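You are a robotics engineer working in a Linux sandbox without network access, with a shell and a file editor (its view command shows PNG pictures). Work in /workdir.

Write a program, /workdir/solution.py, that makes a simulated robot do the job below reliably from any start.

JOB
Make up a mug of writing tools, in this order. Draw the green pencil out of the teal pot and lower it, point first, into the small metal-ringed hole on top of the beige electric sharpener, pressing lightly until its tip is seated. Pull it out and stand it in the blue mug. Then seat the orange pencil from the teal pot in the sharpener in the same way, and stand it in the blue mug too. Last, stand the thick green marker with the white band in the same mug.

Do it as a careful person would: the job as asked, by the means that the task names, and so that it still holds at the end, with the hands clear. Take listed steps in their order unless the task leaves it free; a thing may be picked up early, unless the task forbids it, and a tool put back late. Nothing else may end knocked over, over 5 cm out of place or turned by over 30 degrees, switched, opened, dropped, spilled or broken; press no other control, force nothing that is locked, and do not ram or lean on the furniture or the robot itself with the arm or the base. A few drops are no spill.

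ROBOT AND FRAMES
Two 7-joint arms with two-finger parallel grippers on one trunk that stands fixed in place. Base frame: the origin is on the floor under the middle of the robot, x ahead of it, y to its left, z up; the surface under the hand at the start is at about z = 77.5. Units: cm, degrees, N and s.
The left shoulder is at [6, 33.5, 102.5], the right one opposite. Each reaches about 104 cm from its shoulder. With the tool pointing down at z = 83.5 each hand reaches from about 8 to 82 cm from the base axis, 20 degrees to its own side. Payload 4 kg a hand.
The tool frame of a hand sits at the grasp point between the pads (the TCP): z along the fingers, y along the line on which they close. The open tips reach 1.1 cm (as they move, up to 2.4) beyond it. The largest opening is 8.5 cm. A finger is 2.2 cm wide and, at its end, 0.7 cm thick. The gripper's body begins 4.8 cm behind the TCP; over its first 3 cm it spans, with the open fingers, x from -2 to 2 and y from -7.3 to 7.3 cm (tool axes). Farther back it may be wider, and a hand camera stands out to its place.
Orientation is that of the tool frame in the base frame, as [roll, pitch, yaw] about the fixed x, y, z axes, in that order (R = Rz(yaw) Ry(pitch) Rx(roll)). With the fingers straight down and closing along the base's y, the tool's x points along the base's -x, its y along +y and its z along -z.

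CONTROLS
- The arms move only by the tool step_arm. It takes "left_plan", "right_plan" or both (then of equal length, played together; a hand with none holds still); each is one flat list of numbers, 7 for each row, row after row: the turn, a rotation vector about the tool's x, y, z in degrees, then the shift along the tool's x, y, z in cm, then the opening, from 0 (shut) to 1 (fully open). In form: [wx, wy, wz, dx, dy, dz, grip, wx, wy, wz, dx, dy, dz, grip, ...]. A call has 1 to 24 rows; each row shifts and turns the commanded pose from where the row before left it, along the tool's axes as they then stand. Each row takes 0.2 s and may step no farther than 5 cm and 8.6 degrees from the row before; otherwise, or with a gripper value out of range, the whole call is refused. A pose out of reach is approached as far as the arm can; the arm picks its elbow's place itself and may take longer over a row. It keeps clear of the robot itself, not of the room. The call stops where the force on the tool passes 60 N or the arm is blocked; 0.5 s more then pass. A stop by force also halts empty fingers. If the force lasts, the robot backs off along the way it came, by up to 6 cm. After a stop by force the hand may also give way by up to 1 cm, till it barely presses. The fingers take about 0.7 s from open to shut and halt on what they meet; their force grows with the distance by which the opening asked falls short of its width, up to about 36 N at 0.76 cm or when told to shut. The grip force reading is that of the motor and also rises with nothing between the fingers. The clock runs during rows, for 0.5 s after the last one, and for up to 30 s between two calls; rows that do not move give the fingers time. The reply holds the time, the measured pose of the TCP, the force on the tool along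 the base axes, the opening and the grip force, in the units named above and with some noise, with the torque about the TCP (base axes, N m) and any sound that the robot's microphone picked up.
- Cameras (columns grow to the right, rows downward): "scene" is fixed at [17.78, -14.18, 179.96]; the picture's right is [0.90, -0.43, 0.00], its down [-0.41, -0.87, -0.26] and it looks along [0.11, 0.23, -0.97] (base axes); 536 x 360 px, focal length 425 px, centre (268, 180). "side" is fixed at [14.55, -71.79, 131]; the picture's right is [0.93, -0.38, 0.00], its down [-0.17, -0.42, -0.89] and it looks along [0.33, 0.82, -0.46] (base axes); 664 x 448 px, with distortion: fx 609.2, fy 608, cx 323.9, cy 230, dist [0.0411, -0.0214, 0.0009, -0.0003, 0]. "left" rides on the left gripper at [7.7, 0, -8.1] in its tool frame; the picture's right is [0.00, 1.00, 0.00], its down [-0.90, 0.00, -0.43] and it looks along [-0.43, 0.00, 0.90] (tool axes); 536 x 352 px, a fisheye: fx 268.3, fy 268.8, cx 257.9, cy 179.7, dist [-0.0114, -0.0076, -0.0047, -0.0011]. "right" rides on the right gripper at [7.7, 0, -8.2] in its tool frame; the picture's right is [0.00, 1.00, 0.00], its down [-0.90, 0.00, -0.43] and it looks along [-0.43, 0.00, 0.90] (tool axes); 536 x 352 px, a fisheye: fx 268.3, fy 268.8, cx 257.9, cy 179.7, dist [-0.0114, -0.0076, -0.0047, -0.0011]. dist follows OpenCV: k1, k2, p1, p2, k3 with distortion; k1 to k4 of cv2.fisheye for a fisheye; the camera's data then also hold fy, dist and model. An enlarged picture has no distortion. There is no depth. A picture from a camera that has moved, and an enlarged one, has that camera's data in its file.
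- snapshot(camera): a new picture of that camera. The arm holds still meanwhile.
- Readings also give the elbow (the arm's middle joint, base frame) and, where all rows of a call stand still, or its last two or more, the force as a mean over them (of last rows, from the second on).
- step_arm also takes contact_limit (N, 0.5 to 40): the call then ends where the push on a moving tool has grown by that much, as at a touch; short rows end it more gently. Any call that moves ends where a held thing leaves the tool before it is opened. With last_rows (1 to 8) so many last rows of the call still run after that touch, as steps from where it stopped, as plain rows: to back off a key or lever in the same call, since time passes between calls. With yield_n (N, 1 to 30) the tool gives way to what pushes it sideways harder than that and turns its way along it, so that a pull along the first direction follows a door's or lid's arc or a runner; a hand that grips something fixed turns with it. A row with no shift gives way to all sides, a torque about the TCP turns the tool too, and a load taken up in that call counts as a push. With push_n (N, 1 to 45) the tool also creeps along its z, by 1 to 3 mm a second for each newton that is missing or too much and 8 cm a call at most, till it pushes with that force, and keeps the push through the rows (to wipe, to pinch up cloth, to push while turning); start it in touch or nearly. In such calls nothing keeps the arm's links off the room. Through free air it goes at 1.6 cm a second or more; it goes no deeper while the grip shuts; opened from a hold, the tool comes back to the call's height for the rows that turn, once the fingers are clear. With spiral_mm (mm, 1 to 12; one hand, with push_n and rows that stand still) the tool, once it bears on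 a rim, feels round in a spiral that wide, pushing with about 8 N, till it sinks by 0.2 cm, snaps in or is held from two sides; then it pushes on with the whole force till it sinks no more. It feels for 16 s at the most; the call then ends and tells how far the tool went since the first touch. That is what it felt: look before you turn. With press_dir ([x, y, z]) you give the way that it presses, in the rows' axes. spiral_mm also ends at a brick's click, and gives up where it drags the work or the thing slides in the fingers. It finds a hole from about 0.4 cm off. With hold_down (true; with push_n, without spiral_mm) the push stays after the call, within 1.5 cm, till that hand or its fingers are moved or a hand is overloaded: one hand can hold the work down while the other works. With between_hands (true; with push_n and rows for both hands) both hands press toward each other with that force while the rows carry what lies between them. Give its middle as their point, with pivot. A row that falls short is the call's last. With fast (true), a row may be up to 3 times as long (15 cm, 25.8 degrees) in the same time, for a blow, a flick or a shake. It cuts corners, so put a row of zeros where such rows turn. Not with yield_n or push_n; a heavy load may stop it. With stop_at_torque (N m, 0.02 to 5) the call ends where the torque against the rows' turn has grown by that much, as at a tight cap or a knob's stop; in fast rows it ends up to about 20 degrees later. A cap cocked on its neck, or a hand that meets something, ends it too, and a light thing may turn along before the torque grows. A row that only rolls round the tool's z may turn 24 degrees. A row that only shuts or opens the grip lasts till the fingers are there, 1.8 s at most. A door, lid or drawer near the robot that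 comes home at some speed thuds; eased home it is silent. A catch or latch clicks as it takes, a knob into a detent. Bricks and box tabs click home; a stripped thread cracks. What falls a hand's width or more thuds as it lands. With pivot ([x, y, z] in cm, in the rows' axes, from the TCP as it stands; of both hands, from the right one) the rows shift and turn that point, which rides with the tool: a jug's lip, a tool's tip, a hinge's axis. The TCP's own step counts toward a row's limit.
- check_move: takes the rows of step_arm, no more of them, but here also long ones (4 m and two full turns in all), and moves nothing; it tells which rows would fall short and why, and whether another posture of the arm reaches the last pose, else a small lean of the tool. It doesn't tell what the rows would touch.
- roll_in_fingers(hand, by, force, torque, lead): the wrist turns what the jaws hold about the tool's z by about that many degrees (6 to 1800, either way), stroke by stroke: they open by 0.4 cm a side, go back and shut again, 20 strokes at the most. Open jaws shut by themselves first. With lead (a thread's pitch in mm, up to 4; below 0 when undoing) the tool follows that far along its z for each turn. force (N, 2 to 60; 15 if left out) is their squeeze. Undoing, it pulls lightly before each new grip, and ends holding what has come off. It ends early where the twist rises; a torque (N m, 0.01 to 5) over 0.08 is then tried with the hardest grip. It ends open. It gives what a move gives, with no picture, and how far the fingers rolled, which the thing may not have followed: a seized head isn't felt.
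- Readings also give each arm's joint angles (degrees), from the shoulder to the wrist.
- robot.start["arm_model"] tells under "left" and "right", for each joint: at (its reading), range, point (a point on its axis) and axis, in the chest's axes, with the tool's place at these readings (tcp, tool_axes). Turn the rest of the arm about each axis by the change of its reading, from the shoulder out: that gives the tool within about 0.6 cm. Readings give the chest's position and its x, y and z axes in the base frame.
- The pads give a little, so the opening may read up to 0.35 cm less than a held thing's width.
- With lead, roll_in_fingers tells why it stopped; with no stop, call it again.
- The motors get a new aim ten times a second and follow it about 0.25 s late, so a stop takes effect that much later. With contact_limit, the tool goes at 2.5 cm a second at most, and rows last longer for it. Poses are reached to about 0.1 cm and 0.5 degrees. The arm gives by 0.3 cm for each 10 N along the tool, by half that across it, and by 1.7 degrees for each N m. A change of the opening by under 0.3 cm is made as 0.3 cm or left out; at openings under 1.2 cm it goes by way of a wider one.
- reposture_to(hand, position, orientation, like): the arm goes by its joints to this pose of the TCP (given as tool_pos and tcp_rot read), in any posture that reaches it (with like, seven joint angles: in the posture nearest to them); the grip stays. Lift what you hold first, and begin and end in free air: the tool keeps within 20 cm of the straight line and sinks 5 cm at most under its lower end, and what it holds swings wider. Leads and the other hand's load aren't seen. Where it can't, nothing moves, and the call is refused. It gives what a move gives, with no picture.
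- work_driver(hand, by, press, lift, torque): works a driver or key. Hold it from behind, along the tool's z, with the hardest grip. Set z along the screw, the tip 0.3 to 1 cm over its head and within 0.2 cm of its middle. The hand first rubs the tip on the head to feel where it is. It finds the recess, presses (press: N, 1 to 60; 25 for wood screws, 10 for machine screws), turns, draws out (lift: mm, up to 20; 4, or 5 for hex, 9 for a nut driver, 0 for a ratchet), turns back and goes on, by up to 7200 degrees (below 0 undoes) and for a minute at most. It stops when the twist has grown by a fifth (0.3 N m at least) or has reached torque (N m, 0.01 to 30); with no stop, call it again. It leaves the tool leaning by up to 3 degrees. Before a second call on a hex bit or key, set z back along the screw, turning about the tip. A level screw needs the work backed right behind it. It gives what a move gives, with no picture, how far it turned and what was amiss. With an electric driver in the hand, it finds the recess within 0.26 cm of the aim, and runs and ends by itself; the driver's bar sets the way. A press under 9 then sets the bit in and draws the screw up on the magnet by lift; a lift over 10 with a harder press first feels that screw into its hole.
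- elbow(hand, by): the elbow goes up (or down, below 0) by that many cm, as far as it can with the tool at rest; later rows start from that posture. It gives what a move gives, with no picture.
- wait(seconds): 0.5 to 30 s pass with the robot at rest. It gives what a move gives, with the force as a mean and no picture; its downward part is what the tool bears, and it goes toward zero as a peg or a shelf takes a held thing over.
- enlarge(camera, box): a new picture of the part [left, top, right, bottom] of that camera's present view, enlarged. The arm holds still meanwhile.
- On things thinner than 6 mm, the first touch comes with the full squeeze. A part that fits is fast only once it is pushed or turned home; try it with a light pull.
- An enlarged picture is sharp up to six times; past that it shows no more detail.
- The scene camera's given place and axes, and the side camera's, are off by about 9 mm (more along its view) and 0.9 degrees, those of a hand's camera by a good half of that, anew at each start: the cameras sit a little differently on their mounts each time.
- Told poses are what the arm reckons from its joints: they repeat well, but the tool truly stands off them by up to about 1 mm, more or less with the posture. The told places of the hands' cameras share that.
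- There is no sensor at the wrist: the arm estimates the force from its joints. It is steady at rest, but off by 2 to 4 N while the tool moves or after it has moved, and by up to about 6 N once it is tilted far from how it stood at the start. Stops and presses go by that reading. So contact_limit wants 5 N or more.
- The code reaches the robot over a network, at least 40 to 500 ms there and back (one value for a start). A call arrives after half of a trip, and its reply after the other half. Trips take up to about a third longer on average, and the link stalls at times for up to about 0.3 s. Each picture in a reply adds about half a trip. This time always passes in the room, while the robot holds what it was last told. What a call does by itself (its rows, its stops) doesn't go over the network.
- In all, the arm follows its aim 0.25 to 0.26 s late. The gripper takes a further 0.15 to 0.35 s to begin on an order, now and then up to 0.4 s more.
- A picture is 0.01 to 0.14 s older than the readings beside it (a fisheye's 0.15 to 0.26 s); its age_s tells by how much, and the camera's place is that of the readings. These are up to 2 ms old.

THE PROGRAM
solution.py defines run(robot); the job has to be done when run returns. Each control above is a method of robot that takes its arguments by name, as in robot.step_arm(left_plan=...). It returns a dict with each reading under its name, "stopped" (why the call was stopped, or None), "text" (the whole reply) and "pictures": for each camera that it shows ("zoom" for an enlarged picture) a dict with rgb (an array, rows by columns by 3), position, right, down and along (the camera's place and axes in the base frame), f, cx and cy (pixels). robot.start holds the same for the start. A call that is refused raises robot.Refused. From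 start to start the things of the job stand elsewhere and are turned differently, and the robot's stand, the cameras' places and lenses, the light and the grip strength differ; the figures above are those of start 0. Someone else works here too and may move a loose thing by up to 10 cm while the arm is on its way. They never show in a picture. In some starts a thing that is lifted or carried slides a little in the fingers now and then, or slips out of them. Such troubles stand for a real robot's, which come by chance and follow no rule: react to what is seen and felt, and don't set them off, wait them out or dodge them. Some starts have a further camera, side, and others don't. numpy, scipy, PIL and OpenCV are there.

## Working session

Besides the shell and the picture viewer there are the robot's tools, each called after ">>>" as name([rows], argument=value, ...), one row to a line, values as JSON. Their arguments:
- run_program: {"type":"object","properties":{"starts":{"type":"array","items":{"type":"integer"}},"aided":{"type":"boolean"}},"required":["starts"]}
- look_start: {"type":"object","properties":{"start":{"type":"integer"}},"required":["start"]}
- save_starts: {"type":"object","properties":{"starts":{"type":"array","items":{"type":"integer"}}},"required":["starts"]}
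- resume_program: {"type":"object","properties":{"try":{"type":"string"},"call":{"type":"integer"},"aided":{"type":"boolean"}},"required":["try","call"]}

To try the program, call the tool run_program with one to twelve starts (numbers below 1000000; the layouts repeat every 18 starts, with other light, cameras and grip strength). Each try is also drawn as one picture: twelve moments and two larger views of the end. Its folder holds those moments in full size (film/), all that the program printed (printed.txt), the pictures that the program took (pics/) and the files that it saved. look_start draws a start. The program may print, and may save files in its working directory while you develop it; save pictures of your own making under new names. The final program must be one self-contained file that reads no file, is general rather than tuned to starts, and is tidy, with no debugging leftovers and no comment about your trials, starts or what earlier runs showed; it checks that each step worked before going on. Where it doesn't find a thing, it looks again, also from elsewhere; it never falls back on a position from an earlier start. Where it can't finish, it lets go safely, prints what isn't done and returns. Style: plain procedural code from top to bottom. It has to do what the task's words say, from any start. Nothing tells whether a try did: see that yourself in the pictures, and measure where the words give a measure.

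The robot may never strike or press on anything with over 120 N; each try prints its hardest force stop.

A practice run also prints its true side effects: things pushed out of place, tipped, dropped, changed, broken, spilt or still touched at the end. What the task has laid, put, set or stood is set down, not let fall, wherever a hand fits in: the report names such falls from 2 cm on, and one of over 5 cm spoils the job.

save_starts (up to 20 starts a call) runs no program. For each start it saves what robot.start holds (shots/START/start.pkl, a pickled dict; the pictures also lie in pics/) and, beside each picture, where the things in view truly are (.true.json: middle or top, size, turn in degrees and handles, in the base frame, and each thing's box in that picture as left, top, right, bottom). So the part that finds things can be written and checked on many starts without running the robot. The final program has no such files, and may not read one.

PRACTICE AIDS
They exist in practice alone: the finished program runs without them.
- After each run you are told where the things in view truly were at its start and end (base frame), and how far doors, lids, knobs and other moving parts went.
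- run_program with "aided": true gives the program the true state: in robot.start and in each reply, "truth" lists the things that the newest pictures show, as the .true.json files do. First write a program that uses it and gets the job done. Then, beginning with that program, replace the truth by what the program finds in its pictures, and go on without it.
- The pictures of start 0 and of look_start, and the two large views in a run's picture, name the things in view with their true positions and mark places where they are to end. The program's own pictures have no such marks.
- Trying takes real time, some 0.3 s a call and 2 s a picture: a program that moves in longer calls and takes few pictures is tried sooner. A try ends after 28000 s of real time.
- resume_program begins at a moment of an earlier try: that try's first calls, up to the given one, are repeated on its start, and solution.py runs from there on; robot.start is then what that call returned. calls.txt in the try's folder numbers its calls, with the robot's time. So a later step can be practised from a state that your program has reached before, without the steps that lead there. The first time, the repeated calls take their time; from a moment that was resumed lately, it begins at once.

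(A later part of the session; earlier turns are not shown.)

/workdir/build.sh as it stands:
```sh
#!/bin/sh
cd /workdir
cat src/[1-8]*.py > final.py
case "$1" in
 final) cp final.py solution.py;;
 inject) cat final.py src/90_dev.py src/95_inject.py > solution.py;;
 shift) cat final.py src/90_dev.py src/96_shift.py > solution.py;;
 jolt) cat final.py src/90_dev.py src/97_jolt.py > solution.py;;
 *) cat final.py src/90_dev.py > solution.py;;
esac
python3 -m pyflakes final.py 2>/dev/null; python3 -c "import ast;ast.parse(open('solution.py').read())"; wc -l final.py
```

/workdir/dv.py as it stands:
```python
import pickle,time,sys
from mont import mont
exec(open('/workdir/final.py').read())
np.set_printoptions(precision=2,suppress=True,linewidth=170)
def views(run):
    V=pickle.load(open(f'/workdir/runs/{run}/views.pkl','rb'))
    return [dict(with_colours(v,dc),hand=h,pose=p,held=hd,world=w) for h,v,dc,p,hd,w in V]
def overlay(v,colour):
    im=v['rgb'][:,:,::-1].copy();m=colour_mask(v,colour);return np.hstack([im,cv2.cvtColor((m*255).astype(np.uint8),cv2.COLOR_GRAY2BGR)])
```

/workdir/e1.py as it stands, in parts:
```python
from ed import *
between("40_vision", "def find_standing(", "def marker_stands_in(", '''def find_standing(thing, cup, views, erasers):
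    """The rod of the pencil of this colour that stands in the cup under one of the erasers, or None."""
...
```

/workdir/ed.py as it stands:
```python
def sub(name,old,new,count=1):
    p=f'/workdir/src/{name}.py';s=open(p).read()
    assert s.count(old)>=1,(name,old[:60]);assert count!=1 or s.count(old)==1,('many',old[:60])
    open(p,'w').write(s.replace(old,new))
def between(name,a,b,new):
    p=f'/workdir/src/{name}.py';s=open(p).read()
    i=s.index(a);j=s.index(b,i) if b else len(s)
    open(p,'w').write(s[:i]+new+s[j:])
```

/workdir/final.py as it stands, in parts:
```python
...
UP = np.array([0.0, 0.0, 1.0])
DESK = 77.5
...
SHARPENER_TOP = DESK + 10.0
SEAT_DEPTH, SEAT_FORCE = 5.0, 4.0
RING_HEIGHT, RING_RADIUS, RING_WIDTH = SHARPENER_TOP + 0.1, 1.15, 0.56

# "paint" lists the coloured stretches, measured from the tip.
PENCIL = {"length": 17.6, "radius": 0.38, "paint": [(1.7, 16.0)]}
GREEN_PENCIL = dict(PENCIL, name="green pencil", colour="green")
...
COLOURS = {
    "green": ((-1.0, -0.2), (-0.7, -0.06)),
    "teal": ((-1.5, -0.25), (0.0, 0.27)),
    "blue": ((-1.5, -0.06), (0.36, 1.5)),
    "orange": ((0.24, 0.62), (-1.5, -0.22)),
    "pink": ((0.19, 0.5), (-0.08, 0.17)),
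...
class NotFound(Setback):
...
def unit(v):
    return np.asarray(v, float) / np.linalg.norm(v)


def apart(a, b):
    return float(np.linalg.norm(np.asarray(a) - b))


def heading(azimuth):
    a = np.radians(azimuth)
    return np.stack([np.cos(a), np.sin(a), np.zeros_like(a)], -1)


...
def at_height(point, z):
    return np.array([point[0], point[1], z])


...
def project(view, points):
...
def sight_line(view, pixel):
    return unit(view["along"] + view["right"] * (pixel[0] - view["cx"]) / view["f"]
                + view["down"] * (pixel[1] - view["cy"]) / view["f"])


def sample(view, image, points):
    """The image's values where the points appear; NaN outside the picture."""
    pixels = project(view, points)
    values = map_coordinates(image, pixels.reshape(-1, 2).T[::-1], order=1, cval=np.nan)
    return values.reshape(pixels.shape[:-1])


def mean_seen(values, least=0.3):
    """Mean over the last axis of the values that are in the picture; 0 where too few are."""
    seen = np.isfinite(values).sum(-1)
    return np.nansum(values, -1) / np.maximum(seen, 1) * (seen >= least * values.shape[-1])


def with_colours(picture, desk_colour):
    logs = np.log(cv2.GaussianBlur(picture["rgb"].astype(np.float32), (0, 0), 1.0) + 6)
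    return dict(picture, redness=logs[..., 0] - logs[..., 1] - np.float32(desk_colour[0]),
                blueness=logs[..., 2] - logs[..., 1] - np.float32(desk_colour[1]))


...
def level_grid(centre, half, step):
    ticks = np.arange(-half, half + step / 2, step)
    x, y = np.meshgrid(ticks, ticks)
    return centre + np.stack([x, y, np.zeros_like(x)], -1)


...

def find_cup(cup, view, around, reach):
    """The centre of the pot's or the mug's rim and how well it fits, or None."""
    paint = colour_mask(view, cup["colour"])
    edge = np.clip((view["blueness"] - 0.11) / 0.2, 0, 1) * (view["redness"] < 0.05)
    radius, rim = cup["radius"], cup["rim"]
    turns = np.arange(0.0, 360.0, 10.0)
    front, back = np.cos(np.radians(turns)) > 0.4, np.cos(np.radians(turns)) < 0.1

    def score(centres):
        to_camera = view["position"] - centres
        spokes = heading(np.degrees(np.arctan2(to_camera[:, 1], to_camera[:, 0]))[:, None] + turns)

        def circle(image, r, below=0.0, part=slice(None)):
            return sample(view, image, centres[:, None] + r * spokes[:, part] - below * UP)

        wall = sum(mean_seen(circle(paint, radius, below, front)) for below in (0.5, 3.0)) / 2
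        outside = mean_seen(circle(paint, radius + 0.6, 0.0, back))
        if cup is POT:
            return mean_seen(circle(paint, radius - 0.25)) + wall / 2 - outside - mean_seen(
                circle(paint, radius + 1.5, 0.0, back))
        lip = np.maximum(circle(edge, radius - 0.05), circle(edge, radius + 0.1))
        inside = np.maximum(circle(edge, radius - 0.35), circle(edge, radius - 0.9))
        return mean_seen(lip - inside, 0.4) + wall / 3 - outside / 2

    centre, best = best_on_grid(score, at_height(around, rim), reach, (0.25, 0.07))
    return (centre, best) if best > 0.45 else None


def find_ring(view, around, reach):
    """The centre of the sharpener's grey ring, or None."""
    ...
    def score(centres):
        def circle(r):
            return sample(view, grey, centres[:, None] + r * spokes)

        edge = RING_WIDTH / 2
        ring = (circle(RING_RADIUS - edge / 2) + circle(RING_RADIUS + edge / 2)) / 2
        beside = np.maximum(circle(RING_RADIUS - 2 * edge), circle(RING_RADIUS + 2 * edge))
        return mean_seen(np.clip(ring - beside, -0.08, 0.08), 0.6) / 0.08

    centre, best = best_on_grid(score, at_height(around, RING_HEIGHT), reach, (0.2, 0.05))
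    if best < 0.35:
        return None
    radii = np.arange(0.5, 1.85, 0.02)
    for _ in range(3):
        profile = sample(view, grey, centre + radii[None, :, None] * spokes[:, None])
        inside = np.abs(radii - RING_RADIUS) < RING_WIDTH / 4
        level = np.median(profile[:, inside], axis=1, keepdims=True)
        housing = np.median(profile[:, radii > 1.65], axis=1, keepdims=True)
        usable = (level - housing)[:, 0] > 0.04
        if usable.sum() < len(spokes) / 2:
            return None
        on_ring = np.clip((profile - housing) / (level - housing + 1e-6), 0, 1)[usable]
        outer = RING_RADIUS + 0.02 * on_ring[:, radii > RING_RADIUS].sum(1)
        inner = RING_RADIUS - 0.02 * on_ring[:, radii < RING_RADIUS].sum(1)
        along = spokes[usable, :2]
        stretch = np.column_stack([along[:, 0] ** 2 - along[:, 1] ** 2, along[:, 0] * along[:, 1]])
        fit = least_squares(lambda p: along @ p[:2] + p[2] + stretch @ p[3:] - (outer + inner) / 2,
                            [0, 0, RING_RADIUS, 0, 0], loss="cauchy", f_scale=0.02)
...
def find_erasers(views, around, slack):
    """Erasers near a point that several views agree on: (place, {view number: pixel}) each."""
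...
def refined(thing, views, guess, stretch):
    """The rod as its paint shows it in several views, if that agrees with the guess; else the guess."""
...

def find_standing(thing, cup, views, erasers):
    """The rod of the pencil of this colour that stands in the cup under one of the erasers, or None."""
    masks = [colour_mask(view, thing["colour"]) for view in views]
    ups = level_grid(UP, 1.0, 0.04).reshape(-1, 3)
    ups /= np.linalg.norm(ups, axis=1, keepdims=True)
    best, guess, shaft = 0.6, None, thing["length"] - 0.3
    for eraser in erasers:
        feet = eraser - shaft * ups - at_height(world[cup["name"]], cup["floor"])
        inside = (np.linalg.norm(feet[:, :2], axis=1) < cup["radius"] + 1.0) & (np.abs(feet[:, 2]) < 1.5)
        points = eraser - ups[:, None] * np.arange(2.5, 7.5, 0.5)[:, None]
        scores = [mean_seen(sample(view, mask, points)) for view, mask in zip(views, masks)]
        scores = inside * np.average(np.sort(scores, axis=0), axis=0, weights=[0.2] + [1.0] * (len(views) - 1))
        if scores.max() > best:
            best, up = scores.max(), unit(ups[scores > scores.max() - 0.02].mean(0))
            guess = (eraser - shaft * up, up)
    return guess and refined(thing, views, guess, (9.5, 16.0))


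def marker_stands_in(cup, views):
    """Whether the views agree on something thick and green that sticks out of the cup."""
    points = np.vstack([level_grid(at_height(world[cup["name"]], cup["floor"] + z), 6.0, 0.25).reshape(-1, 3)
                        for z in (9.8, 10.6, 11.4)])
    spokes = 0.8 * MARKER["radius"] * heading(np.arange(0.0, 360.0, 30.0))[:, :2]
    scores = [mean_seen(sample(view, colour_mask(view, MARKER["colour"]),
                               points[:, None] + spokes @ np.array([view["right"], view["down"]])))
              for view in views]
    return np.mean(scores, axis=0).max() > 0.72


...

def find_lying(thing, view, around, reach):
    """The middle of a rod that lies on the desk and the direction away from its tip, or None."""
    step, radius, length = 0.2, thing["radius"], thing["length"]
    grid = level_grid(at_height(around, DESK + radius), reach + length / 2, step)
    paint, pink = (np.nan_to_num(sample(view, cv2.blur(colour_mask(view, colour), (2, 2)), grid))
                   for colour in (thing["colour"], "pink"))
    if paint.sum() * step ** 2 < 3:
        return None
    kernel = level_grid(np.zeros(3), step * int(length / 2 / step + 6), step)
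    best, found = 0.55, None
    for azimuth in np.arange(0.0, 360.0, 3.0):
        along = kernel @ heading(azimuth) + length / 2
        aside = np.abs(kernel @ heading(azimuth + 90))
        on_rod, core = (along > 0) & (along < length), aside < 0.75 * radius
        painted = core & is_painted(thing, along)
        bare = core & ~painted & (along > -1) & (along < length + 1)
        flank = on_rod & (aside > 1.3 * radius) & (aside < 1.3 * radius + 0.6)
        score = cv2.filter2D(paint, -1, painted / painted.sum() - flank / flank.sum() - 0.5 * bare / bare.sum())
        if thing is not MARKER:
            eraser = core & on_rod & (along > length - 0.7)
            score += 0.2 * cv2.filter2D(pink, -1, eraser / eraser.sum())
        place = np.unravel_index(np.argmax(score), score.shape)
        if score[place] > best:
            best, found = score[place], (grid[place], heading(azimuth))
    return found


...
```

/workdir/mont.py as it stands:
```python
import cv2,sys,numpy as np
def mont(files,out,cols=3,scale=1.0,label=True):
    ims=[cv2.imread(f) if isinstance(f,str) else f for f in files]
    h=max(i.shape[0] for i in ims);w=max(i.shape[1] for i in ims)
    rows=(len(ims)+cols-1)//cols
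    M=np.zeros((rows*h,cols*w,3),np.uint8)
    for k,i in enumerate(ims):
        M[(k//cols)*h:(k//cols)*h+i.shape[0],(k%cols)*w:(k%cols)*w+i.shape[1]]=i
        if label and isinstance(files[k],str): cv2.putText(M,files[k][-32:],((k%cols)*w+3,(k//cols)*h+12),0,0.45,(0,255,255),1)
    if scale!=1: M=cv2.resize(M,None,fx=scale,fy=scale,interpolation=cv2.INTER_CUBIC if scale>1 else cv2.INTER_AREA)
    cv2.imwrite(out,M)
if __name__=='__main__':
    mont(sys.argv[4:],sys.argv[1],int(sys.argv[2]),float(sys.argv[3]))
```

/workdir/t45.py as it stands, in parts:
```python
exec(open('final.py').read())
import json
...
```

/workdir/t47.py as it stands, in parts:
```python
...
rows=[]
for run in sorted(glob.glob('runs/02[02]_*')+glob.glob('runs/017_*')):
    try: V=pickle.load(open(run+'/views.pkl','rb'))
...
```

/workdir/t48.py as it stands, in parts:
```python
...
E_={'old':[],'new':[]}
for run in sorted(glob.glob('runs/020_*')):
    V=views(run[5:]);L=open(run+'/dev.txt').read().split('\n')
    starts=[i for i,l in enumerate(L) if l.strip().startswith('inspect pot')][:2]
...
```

View /workdir/v/a.png

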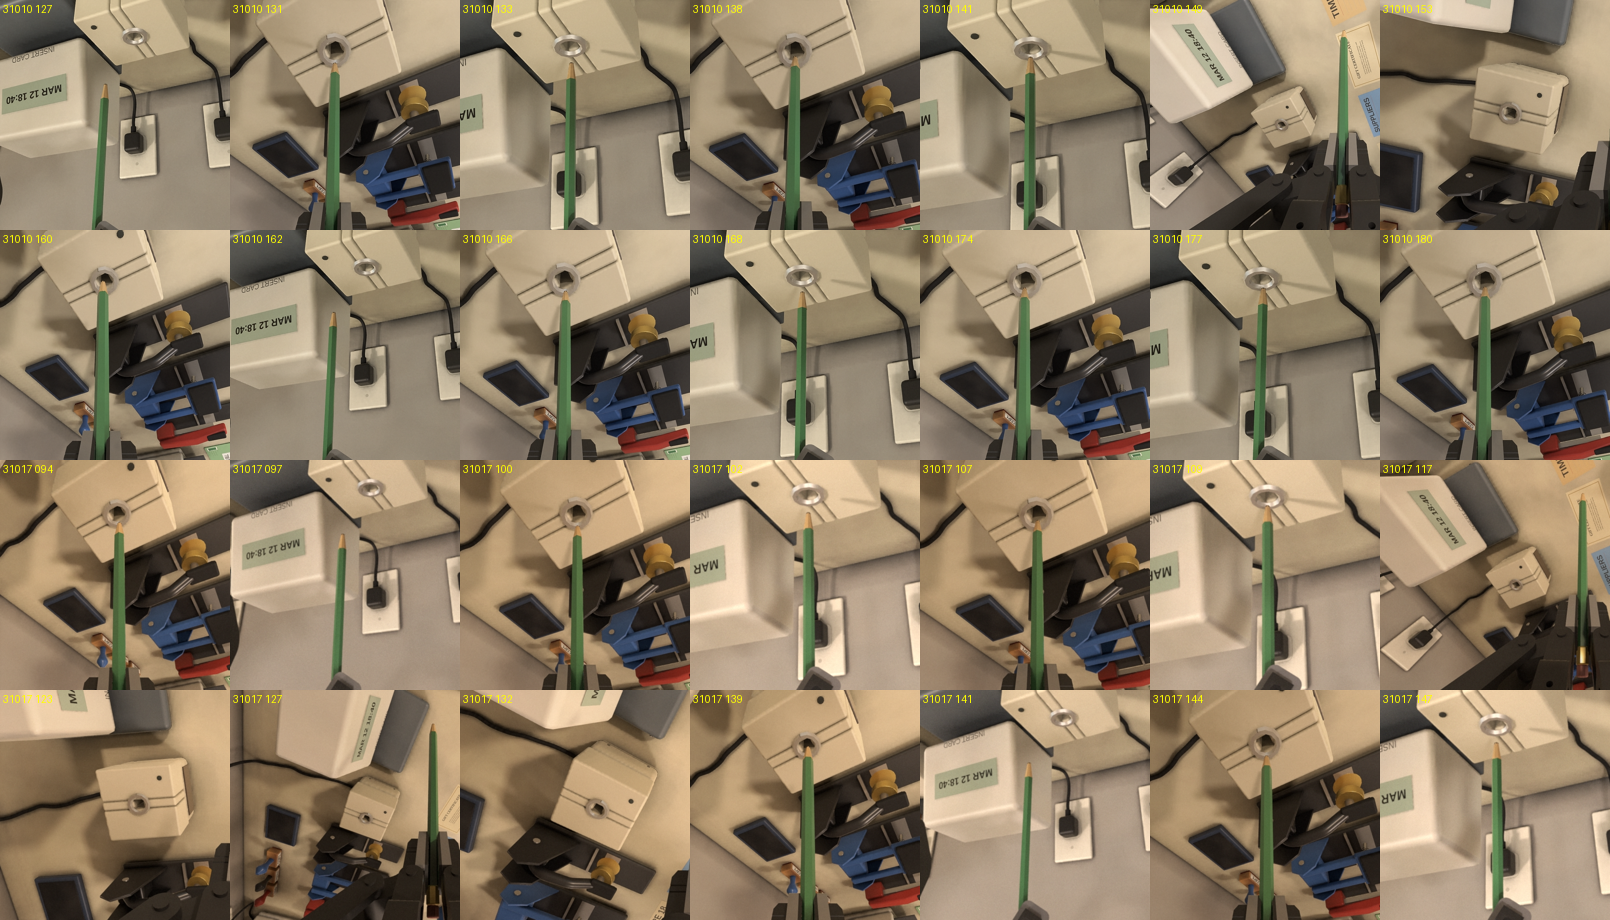

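```bash
cd /workdir && cat > ringset.py <<'E'
exec(open('final.py').read())
import glob,json,pickle
from PIL import Image
POTS={0:(41,-5),11:(41,-5),15:(41,-5),2:(36,-10),7:(36,-10),16:(36,-10),5:(36,0),13:(36,0),14:(36,0)}
def load(f):
    p={k:(np.array(v) if isinstance(v,list) else v) for k,v in json.load(open(f+'.json')).items()}
    p['rgb']=np.array(Image.open(f+'.png').convert('RGB'));return p
S=[]
for run in sorted(glob.glob('runs/02[0134]_*')):
    n=int(run.split('start')[1]);px,py=POTS.get(n%18,(36,-5));ring=np.array([px+34,py+2,87.6]);dc={}
    for h in ('left','right'):
        s=load(f'{run}/pics/000_{h}');plain=with_colours(s,(0,0))
        place=s['position']+8.1*unit(0.9*s['along']-0.43*s['down'])-7.7*unit(-0.43*s['along']-0.9*s['down'])
        dc[h]=[np.nanmedian(sample(s,plain[k],level_grid(at_height(place,DESK),12,.5))) for k in('redness','blueness')]
    for f in sorted(glob.glob(run+'/pics/*_zoom.json')):
        j={k:(np.array(v) if isinstance(v,list) else v) for k,v in json.load(open(f)).items()}
        q=project(j,ring)
        if not(30<q[0]<506 and 30<q[1]<506) or (ring-j['position'])@j['along']<5 or j['f']/apart(ring,j['position'])<17: continue
        h='left' if j['position'][1]>ring[1]+8 else 'right'
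        S.append((n,f[:-5],h,dc[h],ring))
pickle.dump(S,open('ringset.pkl','wb'));print(len(S))
E
python3 ringset.py; cat > t50.py <<'E'
src=open('final.py').read()
src=src.replace("    if best < 0.35:\n        return None\n    radii","    INFO['best']=best;INFO['usable']=[]\n    if best < 0.35:\n        return None\n    radii").replace("        if usable.sum() < len(spokes) / 2:","        INFO['usable'].append(int(usable.sum()));INFO['contrast']=np.nanmedian(level-housing)\n        if usable.sum() < len(spokes) / 2:")
INFO={};exec(src)
import pickle,json,collections
from PIL import Image
from multiprocessing import Pool
def load(f):
    p={k:(np.array(v) if isinstance(v,list) else v) for k,v in json.load(open(f+'.json')).items()}
    p['rgb']=np.array(Image.open(f+'.png').convert('RGB'));return p
def one(s):
    n,f,h,dc,ring=s;INFO.clear();r=find_ring(with_colours(load(f),dc),ring,3.0)
    return n,f,h,r,INFO['best'],min(INFO['usable'],default=0),INFO.get('contrast',0)
S=pickle.load(open('ringset.pkl','rb'))
R=Pool(4).map(one,S);pickle.dump(R,open('ringres.pkl','wb'))
for h in('right','left'):
    X=[r for r in R if r[2]==h]
    print(h,len(X),'missed',[(r[0],r[1][-8:-5],round(r[4],2),r[5]) for r in X if not r[3]])
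    for i,name in((4,'best'),(5,'usable'),(6,'contrast')): print('  ',name,np.round(np.nanpercentile([r[i] for r in X],[0,2,10,50,90]),3))
    per=collections.defaultdict(list)
    for r in X: per[r[0]].append(r)
    for n,v in sorted(per.items(),key=lambda kv:np.median([r[4] for r in kv[1]]))[:4]: print('     ',n,np.round([r[4] for r in v],2),[r[5] for r in v],np.round(np.median([r[6] for r in v]),3))
E
python3 t50.py
```

```text
778
right 413 missed [(8707, '242', 0.45, 23), (31010, '138', 0.41, 21), (31010, '160', 0.4, 23), (31010, '180', 0.43, 23), (31010, '270', 0.39, 23), (31010, '293', 0.42, 21), (31016, '264', 0.3, 0), (31016, '322', 0.3, 0), (31017, '100', 0.48, 23), (31017, '107', 0.44, 21), (31017, '123', 0.43, 22), (31017, '159', 0.44, 22), (31017, '193', 0.45, 23), (31017, '293', 0.46, 22), (31017, '299', 0.44, 22)]
   best [0.298 0.404 0.471 0.609 0.735]
   usable [ 0.   22.24 29.   40.   45.  ]
   contrast [0.    0.036 0.046 0.06  0.07 ]
      31010 [0.63 0.4  0.46 0.41 0.55 0.4  0.42 0.39 0.43 0.47 0.39 0.37 0.41 0.42
 0.39] [40, 31, 27, 21, 36, 23, 32, 26, 23, 28, 23, 25, 26, 21, 26] 0.045
      31017 [0.54 0.43 0.48 0.44 0.43 0.56 0.44 0.48 0.44 0.44 0.49 0.42 0.42 0.45
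 0.49 0.44 0.5  0.46 0.44 0.48] [30, 27, 23, 21, 22, 30, 25, 29, 24, 22, 32, 26, 25, 23, 27, 26, 27, 22, 22, 24] 0.042
      8707 [0.61 0.4  0.45 0.42 0.43 0.5  0.44 0.49 0.45 0.48] [28, 28, 29, 25, 24, 25, 26, 25, 23, 27] 0.045
      31002 [0.67 0.48 0.49 0.52 0.5  0.52 0.46 0.47 0.49 0.53 0.49 0.46 0.48 0.47] [44, 29, 31, 34, 33, 32, 29, 39, 29, 35, 31, 25, 31, 35] 0.049
left 365 missed []
   best [0.606 0.648 0.685 0.762 0.829]
   usable [35.   38.28 42.   48.   48.  ]
   contrast [0.072 0.077 0.083 0.093 0.1  ]
      31017 [0.67 0.7  0.65 0.65 0.7  0.7  0.61 0.68 0.68 0.68 0.65 0.67 0.66 0.67
 0.64 0.64 0.68] [42, 43, 44, 40, 42, 45, 43, 46, 45, 44, 46, 42, 47, 44, 46, 43, 40] 0.087
      8707 [0.65 0.69 0.65 0.61 0.68 0.67 0.7  0.68 0.7 ] [35, 37, 38, 36, 39, 37, 38, 40, 37] 0.082
      8101 [0.66 0.71 0.68 0.69 0.66 0.69 0.71 0.7 ] [48, 48, 48, 48, 48, 48, 48, 48] 0.093
      31012 [0.69 0.73 0.63 0.66 0.72 0.65 0.73 0.7  0.71 0.72] [41, 43, 41, 41, 42, 42, 42, 44, 44, 42] 0.087
```

```bash
cd /workdir && cat > t51.py <<'E'
exec(open('final.py').read())
import pickle,json
from PIL import Image
np.set_printoptions(precision=3,suppress=True,linewidth=200)
def load(f):
    p={k:(np.array(v) if isinstance(v,list) else v) for k,v in json.load(open(f+'.json')).items()}
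    p['rgb']=np.array(Image.open(f+'.png').convert('RGB'));return p
S=pickle.load(open('ringset.pkl','rb'));R=pickle.load(open('ringres.pkl','rb'))
want=[(31010,'138'),(31010,'141'),(31017,'107'),(31017,'123'),(8707,'242'),(31016,'264'),(31004,None),(31013,None)]
cols=[]
for n,k in want:
    c=[s for s in S if s[0]==n and (s[1][-8:-5]==k if k else s[2]=='right')];s=c[0] if k else c[3]
    v=with_colours(load(s[1]),s[3])
    cs=[r[3][0] for r in R if r[0]==n and r[2]==s[2] and r[3]];ctr=np.median(cs,0)
    g=level_grid(ctr,2.5,0.025)
    rgb=np.stack([np.nan_to_num(sample(v,v['rgb'][...,i].astype(np.float32),g)) for i in range(3)],-1)
    b=np.nan_to_num(sample(v,v['blueness'],g));r=np.nan_to_num(sample(v,v['redness'],g))
    f=lambda x:np.repeat(np.clip(128+(x-np.median(x))*1000,0,255)[...,None],3,2)
    cols.append(np.vstack([rgb,f(b),f(r)]).astype(np.uint8))
    rad=np.linalg.norm(g-ctr,axis=-1);on=np.abs(rad-1.15)<.15;off=np.abs(rad-1.75)<.1;lum=np.log(rgb.mean(-1)+6)
    print(n,k,s[2],'blue ring/housing',np.median(b[on]).round(3),np.median(b[off]).round(3),'red',np.median(r[on]).round(3),np.median(r[off]).round(3),'lum',(np.median(lum[on])-np.median(lum[off])).round(2))
Image.fromarray(np.hstack(cols)).save('v/a.png')
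E
python3 t51.py
```

```text
31010 138 right blue ring/housing 0.042 0.004 red -0.004 -0.0 lum -0.19
31010 141 left blue ring/housing 0.062 -0.003 red -0.004 0.005 lum -0.22
31017 107 right blue ring/housing 0.051 0.009 red 0.001 0.001 lum -0.19
31017 123 right blue ring/housing -0.001 0.004 red 0.009 0.004 lum -0.15
8707 242 right blue ring/housing 0.043 0.006 red 0.003 0.009 lum -0.2
31016 264 right blue ring/housing 0.01 -0.012 red 0.026 0.011 lum -0.21
31004 None right blue ring/housing 0.065 -0.002 red 0.008 0.004 lum -0.17
31013 None right blue ring/housing 0.046 -0.01 red 0.009 0.001 lum -0.2
```

View /workdir/v/a.png

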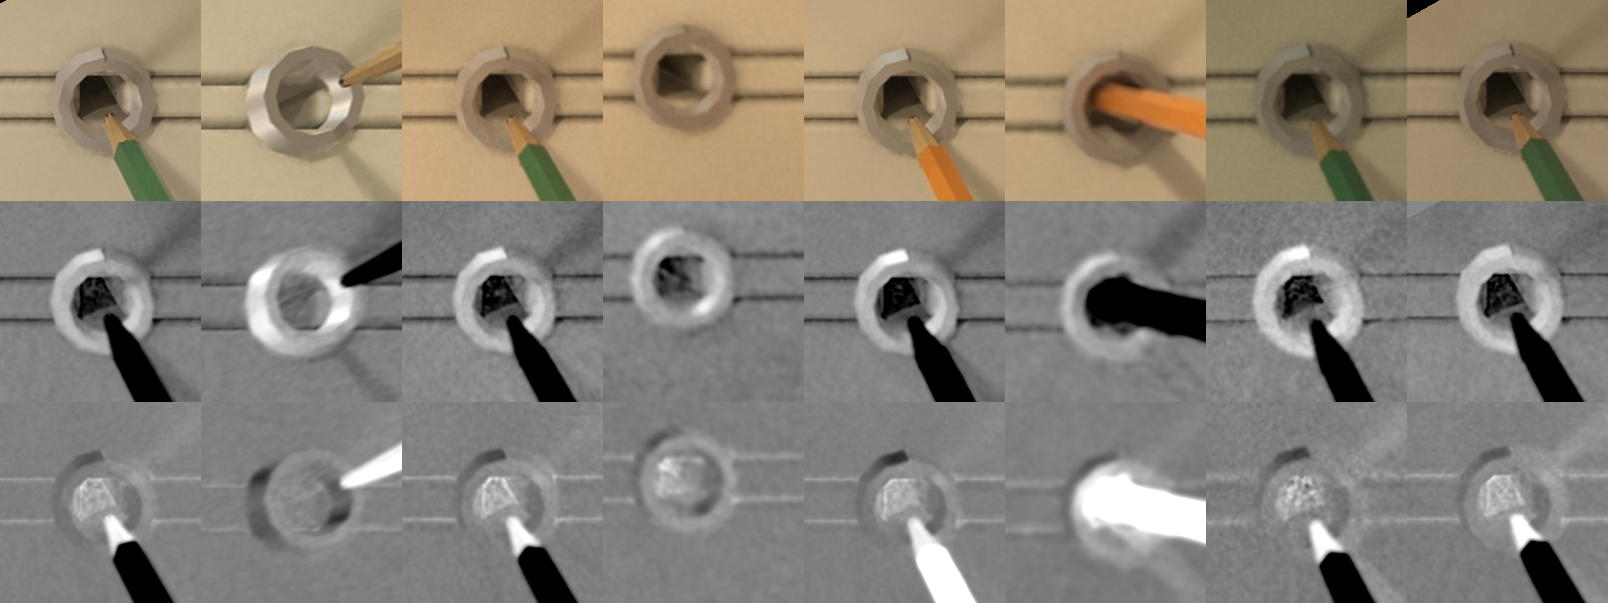

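```bash
cd /workdir && nproc && cat > t52.py <<'E'
exec(open('final.py').read())
import pickle,json,glob
from PIL import Image
from multiprocessing import Pool
cv2.setNumThreads(1)
def load(f):
    p={k:(np.array(v) if isinstance(v,list) else v) for k,v in json.load(open(f+'.json')).items()}
    p['rgb']=np.array(Image.open(f+'.png').convert('RGB'));return p
S=pickle.load(open('ringset.pkl','rb'))
CL=(0.08,0.05,0.04,0.03)
def scores(view,pts):
    grey=np.clip(view['blueness'],-.1,.25);spokes=heading(np.arange(0,360,7.5));e=RING_WIDTH/2
    c=lambda r:sample(view,grey,pts[:,None]+r*spokes)
    d=(c(RING_RADIUS-e/2)+c(RING_RADIUS+e/2))/2-np.maximum(c(RING_RADIUS-2*e),c(RING_RADIUS+2*e))
    return np.array([mean_seen(np.clip(d,-k,k),.6)/k for k in CL])
def pos(s):
    v=with_colours(load(s[1]),s[3]);g=level_grid(s[4],1.5,.1).reshape(-1,3);return scores(v,g).max(1)
def neg(s):
    v=with_colours(load(s[1]),s[3]);d=sight_line(v,(268,268))
    if d[2]>-.3: return np.zeros(len(CL)),s[1]
    c=v['position']+d*(RING_HEIGHT-v['position'][2])/d[2]
    g=level_grid(c,15,.2).reshape(-1,3);g=g[np.linalg.norm(g-s[4],axis=1)>2.6]
    q=project(v,g);g=g[(q.min(1)>0)&(q.max(1)<536)]
    if not len(g): return np.zeros(len(CL)),s[1]
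    return scores(v,g).max(1),s[1]
runs={s[1].split('/pics')[0]:s for s in S if s[2]=='right'}
N=[(s[0],f[:-5],'right',s[3],s[4]) for r,s in runs.items() for f in sorted(glob.glob(r+'/pics/*_zoom.json'))[::5]]
with Pool(4) as P: A=np.array(P.map(pos,[s for s in S if s[0]!=31016]));B=P.map(neg,N)
Bs=np.array([b[0] for b in B])
for i,k in enumerate(CL):
    print(k,'pos',np.round(np.percentile(A[:,i],[0,1,5,50]),2),'neg',np.round(np.percentile(Bs[:,i],[50,95,99,100]),2),len(B),B[np.argmax(Bs[:,i])][1])
E
python3 t52.py
```

```text
2
0.08 pos [0.37 0.41 0.46 0.69] neg [0.21 0.34 0.4  0.45] 556 runs/023_start31001/pics/265_zoom
0.05 pos [0.56 0.58 0.66 0.87] neg [0.25 0.39 0.46 0.53] 556 runs/024_start31009/pics/287_zoom
0.04 pos [0.63 0.65 0.73 0.93] neg [0.26 0.41 0.46 0.55] 556 runs/023_start31003/pics/209_zoom
0.03 pos [0.7  0.75 0.82 0.97] neg [0.27 0.42 0.48 0.59] 556 runs/023_start31003/pics/209_zoom
```

```bash
cd /workdir && python3 - <<'E'
from ed import *
sub('10_head','''RING_HEIGHT, RING_RADIUS, RING_WIDTH = SHARPENER_TOP + 0.1, 1.15, 0.56
''','''RING_HEIGHT, RING_RADIUS, RING_WIDTH = SHARPENER_TOP + 0.1, 1.15, 0.56
# How much bluer than its housing the ring looks, on the scale of COLOURS.
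RING_CONTRAST = 0.04
''')
sub('40_vision','''        return mean_seen(np.clip(ring - beside, -0.08, 0.08), 0.6) / 0.08''','''        return mean_seen(np.clip((ring - beside) / RING_CONTRAST, -1, 1), 0.6)''')
sub('40_vision','''    if best < 0.35:
        return None
    radii''','''    if best < 0.48:
        return None
    radii''')
sub('40_vision','''(level - housing)[:, 0] > 0.04''','''(level - housing)[:, 0] > RING_CONTRAST / 2''')
E
./build.sh; cat > t53.py <<'E'
old={};exec(open('final_023.py').read(),old)
exec(open('final.py').read())
import pickle,json,glob,collections
from PIL import Image
from multiprocessing import Pool
cv2.setNumThreads(1)
def load(f):
    p={k:(np.array(v) if isinstance(v,list) else v) for k,v in json.load(open(f+'.json')).items()}
    p['rgb']=np.array(Image.open(f+'.png').convert('RGB'));return p
S=pickle.load(open('ringset.pkl','rb'));R=pickle.load(open('ringres.pkl','rb'))
def one(s):
    p=load(s[1]);v=with_colours(p,s[3])
    weak=dict(v,blueness=v['blueness']*0.7)
    return find_ring(v,s[4],3.0),find_ring(weak,s[4],3.0),p['position']
runs={s[1].split('/pics')[0]:s for s in S if s[2]=='right'}
def far(a):
    r,s=a;f=sorted(glob.glob(r+'/pics/*_zoom.json'))[7][:-5];v=with_colours(load(f),s[3])
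    return s[0],s[4],[g['find_ring'](v,np.array([68.,0,82.5]),17.) for g in (old,globals())]
with Pool(2) as P: Nw=P.map(one,S);F=P.map(far,list(runs.items()))
print('missed',[(s[0],s[1][-8:-5]) for s,n in zip(S,Nw) if not n[0]],'| missed at 70% contrast',sum(not n[1] for n in Nw))
for h in('right','left'):
    D=[apart(r[3][0],n[0][0]) for r,n in zip(R,Nw) if r[2]==h and r[3] and n[0]]
    print(h,'centre change',np.round(np.percentile(D,[50,95,100]),3))
    for tag in('old','new'):
        G=collections.defaultdict(list)
        for r,n in zip(R,Nw):
            x=r[3] if tag=='old' else n[0]
            if r[2]==h and x and (h=='left' or n[2][2]<110): G[(r[0],*np.round(n[2]/4))].append(x[0][:2])
        sc=np.concatenate([np.linalg.norm(np.array(v)-np.median(v,0),axis=1) for v in G.values() if len(v)>2])
        print('   scatter',tag,np.round(np.percentile(sc,[50,95,100]),3))
for i,tag in enumerate(('old','new')):
    print('far',tag,'missed',[n for n,_,x in F if not x[i]],'wrong',[n for n,t,x in F if x[i] and apart(x[i][0],t)>1.5],'lowest scores',np.round(sorted(x[i][1] for _,_,x in F if x[i])[:4],2))
E
python3 t53.py
```

```text
1406 final.py
missed [] | missed at 70% contrast 2
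right centre change [0.006 0.037 0.251]
   scatter old [0.016 0.039 0.114]
   scatter new [0.014 0.037 0.096]
left centre change [0.    0.009 0.033]
   scatter old [0.015 0.038 0.065]
   scatter new [0.014 0.038 0.066]
far old missed [7219, 7223, 31000, 31010, 31011] wrong [] lowest scores [0.49 0.51 0.52 0.55]
far new missed [7219, 7223, 31000, 31010] wrong [31011] lowest scores [0.73 0.76 0.76 0.76]
```

```bash
cd /workdir && cat > t54.py <<'E'
exec(open('t53.py').read().split("def one(s)")[0])
np.set_printoptions(precision=2,suppress=True)
runs={s[1].split('/pics')[0]:s for s in S if s[2]=='right'}
ims=[]
def mark(v,pts):
    im=v['rgb'].copy()
    for c,col in pts: cv2.polylines(im,[np.int32(project(v,c+1.43*heading(np.arange(0,360,15.))))],True,col,1)
    ims.append(cv2.resize(im,(400,400)))
r='runs/024_start31011';s=runs[r];fs=sorted(glob.glob(r+'/pics/*_zoom.json'))
v=with_colours(load(fs[7][:-5]),s[3]);x=find_ring(v,np.array([68.,0,82.5]),17.);print(fs[7],x,v['position']);mark(v,[(x[0],(255,0,0))])
out=[]
for s,o in zip(S,R):
    if o[3] and s[2]=='right' and o[5]<32:
        v=with_colours(load(s[1]),s[3]);n=find_ring(v,s[4],3.)
        out.append((apart(n[0],o[3][0]),s,o[3][0],n[0]))
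out.sort(key=lambda e:-e[0])
for d,s,a,b in out[:3]:
    print(round(d,3),s[1],a-s[4],b-s[4]);mark(with_colours(load(s[1]),s[3]),[(a,(0,0,255)),(b,(255,0,0))])
Image.fromarray(np.hstack(ims)).save('v/a.png')
E
python3 t54.py
```

```text
runs/024_start31011/pics/050_zoom.json (array([74.63, -5.68, 87.6 ]), 0.7336517969767252) [ 64.4  -55.16 116.98]
0.251 runs/024_start31017/pics/279_zoom [-0.32  0.5   0.  ] [-0.3   0.25  0.  ]
0.177 runs/024_start31017/pics/139_zoom [-0.34  0.44  0.  ] [-0.32  0.27  0.  ]
0.089 runs/024_start31017/pics/144_zoom [-0.41  0.24  0.  ] [-0.33  0.27  0.  ]
```

View /workdir/v/a.png

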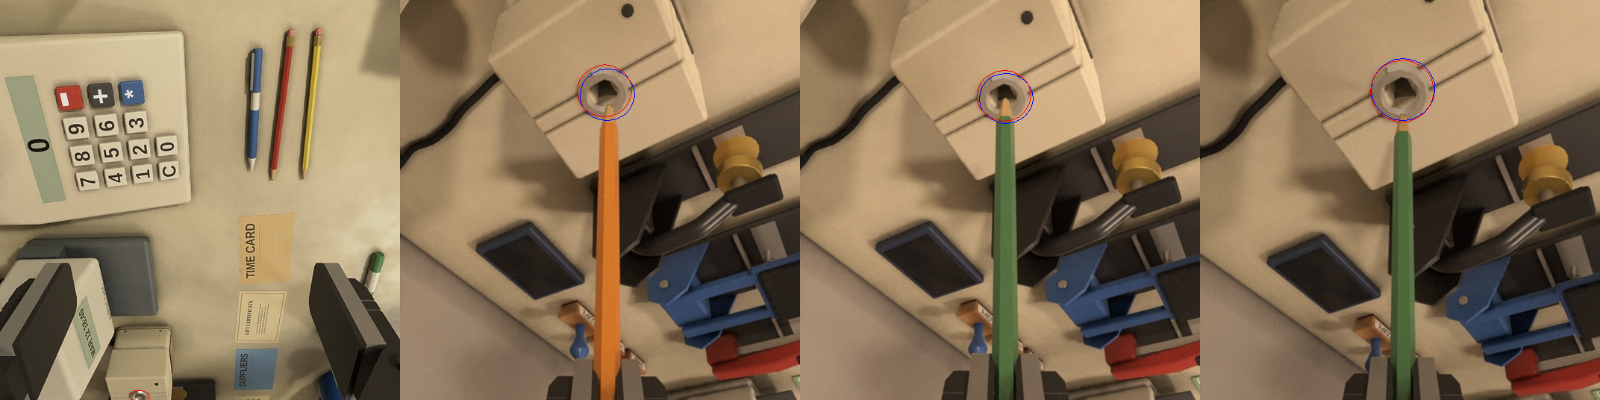

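```bash
cd /workdir && cat > t55.py <<'E'
exec(open('t53.py').read().split("def one(s)")[0])
from PIL import ImageDraw
np.set_printoptions(precision=2,suppress=True)
src=open('final.py').read().replace("return (centre, best) if best > 0.45 else None","return (centre, best)");g={};exec(src,g)
runs={s[1].split('/pics')[0]:s for s in S if s[2]=='right'}
ims=[]
for r,k in (('runs/024_start31011',14),('runs/023_start31000',7)):
    s=runs[r];pot=s[4]-[34,2,0.1]
    for f in sorted(glob.glob(r+'/pics/*_zoom.json'))[:k]:
        v=with_colours(load(f[:-5]),s[3]);d=sight_line(v,(268,268));c=v['position']+d*(82.5-v['position'][2])/d[2]
        a=g['find_cup'](g['POT'],v,pot,2.5);b=g['find_cup'](g['POT'],v,c,17.)
        im=Image.fromarray(v['rgb']).resize((230,230));ImageDraw.Draw(im).text((3,3),f"{r[-5:]} {f[-13:-10]} true {a[1]:.2f} best {b[1]:.2f}\n{b[0][:2]}",fill=(255,255,0));ims.append(im)
o=Image.new('RGB',(230*7,230*3))
for i,im in enumerate(ims): o.paste(im,(230*(i%7),230*(i//7)))
o.save('v/a.png')
E
python3 t55.py
```

```text
(no output)
```

View /workdir/v/a.png

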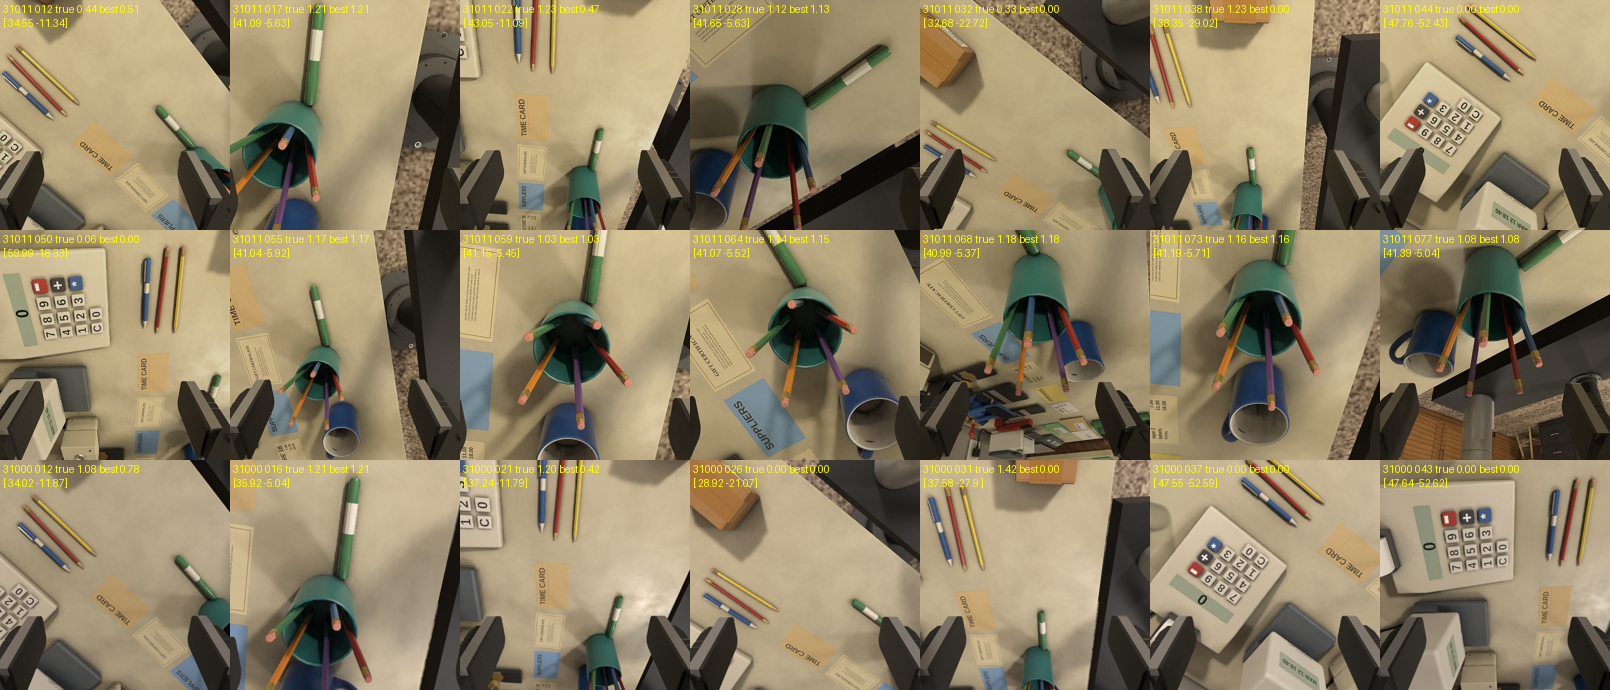

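```bash
cd /workdir && cat > t56.py <<'E'
import glob,re
exec(open('dv.py').read())
src=open('final.py').read()
src=src.replace("    return guess and refined(thing, views, guess, (9.5, 16.0))","    return best")
src=src.replace("    return np.mean(scores, axis=0).max() > 0.72","    return np.mean(scores, axis=0).max()")
src=src.replace("            best, found = score[place], (grid[place], heading(azimuth))\n    return found","            best, found = score[place], (grid[place], heading(azimuth))\n    return best")
src=src.replace("best, guess, shaft = 0.6,","best, guess, shaft = 0.0,").replace("best, found = 0.55, None","best, found = 0.0, None")
g={};exec(src,g)
cv2.setNumThreads(1)
def do(run):
    out={}
    add=lambda k,x:out.setdefault(k,[]).append(float(x))
    L=[l.strip() for l in open(run+'/dev.txt')]
    if any('!!' in l for l in L) or not L: return out
    V=views(run[5:]);nm=0;npot=0
    for i,l in enumerate(L):
        if l.startswith('inspect '):
            cup=g['POT'] if 'pot' in l else g['MUG']
            ks=[int(x.split()[1]) for x in L[i:i+30] if x.startswith('look ')][:3];vs=[V[k] for k in ks];g['world'].update(vs[-1]['world'])
            c=g['world'][cup['name']];er=[p for p,_ in find_erasers(vs,c+7.5*UP,.25)]
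            for v in vs: add(cup['name']+' rim',g['find_cup'](cup,v,c,1.5)[1])
            if cup is g['POT']: npot+=1;there=[npot<2,npot<3]
            else: nm+=1;there=[True,nm>1];add('marker in mug' if nm>2 else 'no marker in mug',g['marker_stands_in'](cup,vs))
            for t,y in zip(g['JOB'],there): add(('' if y else 'no ')+t['name']+' in '+cup['name'],g['find_standing'](t,cup,vs,er))
        if l.startswith('search_desk marker'):
            for k in [int(x.split()[1]) for x in L[i:i+12] if x.startswith('look ')][:2]:
                add('marker lying',g['find_lying'](g['MARKER'],V[k],V[k]['world']['pot']+[-2,-10.5,0],3.))
    return out
from multiprocessing import Pool
with Pool(2) as P: O=P.map(do,sorted(glob.glob('runs/020_*')+glob.glob('runs/017_*')))
A={}
for o in O:
    for k,v in o.items(): A.setdefault(k,[]).extend(v)
for k in sorted(A): print(k.ljust(26),len(A[k]),np.percentile(A[k],[0,10,50,90,100]))
E
timeout 560 python3 t56.py
```

```text
green pencil in mug        60 [0.96 1.   1.   1.   1.  ]
green pencil in pot        15 [1. 1. 1. 1. 1.]
marker in mug              30 [0.94 0.95 0.98 1.   1.  ]
marker lying               30 [0.82 0.83 0.87 0.9  0.9 ]
mug rim                    180 [0.73 0.8  0.88 1.05 1.14]
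no green pencil in pot     30 [0.   0.01 0.03 0.05 0.06]
no marker in mug           30 [0.4  0.45 0.5  0.52 0.53]
no orange pencil in mug    15 [0.   0.   0.   0.   0.03]
no orange pencil in pot    15 [0.   0.01 0.03 0.05 0.05]
orange pencil in mug       45 [0.96 1.   1.   1.   1.  ]
orange pencil in pot       30 [0.98 0.99 1.   1.   1.  ]
pot rim                    135 [1.03 1.11 1.26 1.32 1.34]
```

```bash
cd /workdir && ./build.sh final && python3 lint.py; md5sum solution.py final.py final_023.py; wc -l solution.py; diff final_023.py solution.py
```

```text
1406 final.py
unused top []
swap_hands undefined set() unused set() shadows {'watcher', 'worker'}
236564b580c82ad31ce1333093548709  solution.py
236564b580c82ad31ce1333093548709  final.py
ac3b3c86095a920025672204102b7660  final_023.py
1406 solution.py
33a34,35
> # How much bluer than its housing the ring looks, on the scale of COLOURS.
> RING_CONTRAST = 0.04
536c538
<         return mean_seen(np.clip(ring - beside, -0.08, 0.08), 0.6) / 0.08
---
>         return mean_seen(np.clip((ring - beside) / RING_CONTRAST, -1, 1), 0.6)
539c541
<     if best < 0.35:
---
>     if best < 0.48:
547c549
<         usable = (level - housing)[:, 0] > 0.04
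---
>         usable = (level - housing)[:, 0] > RING_CONTRAST / 2
```

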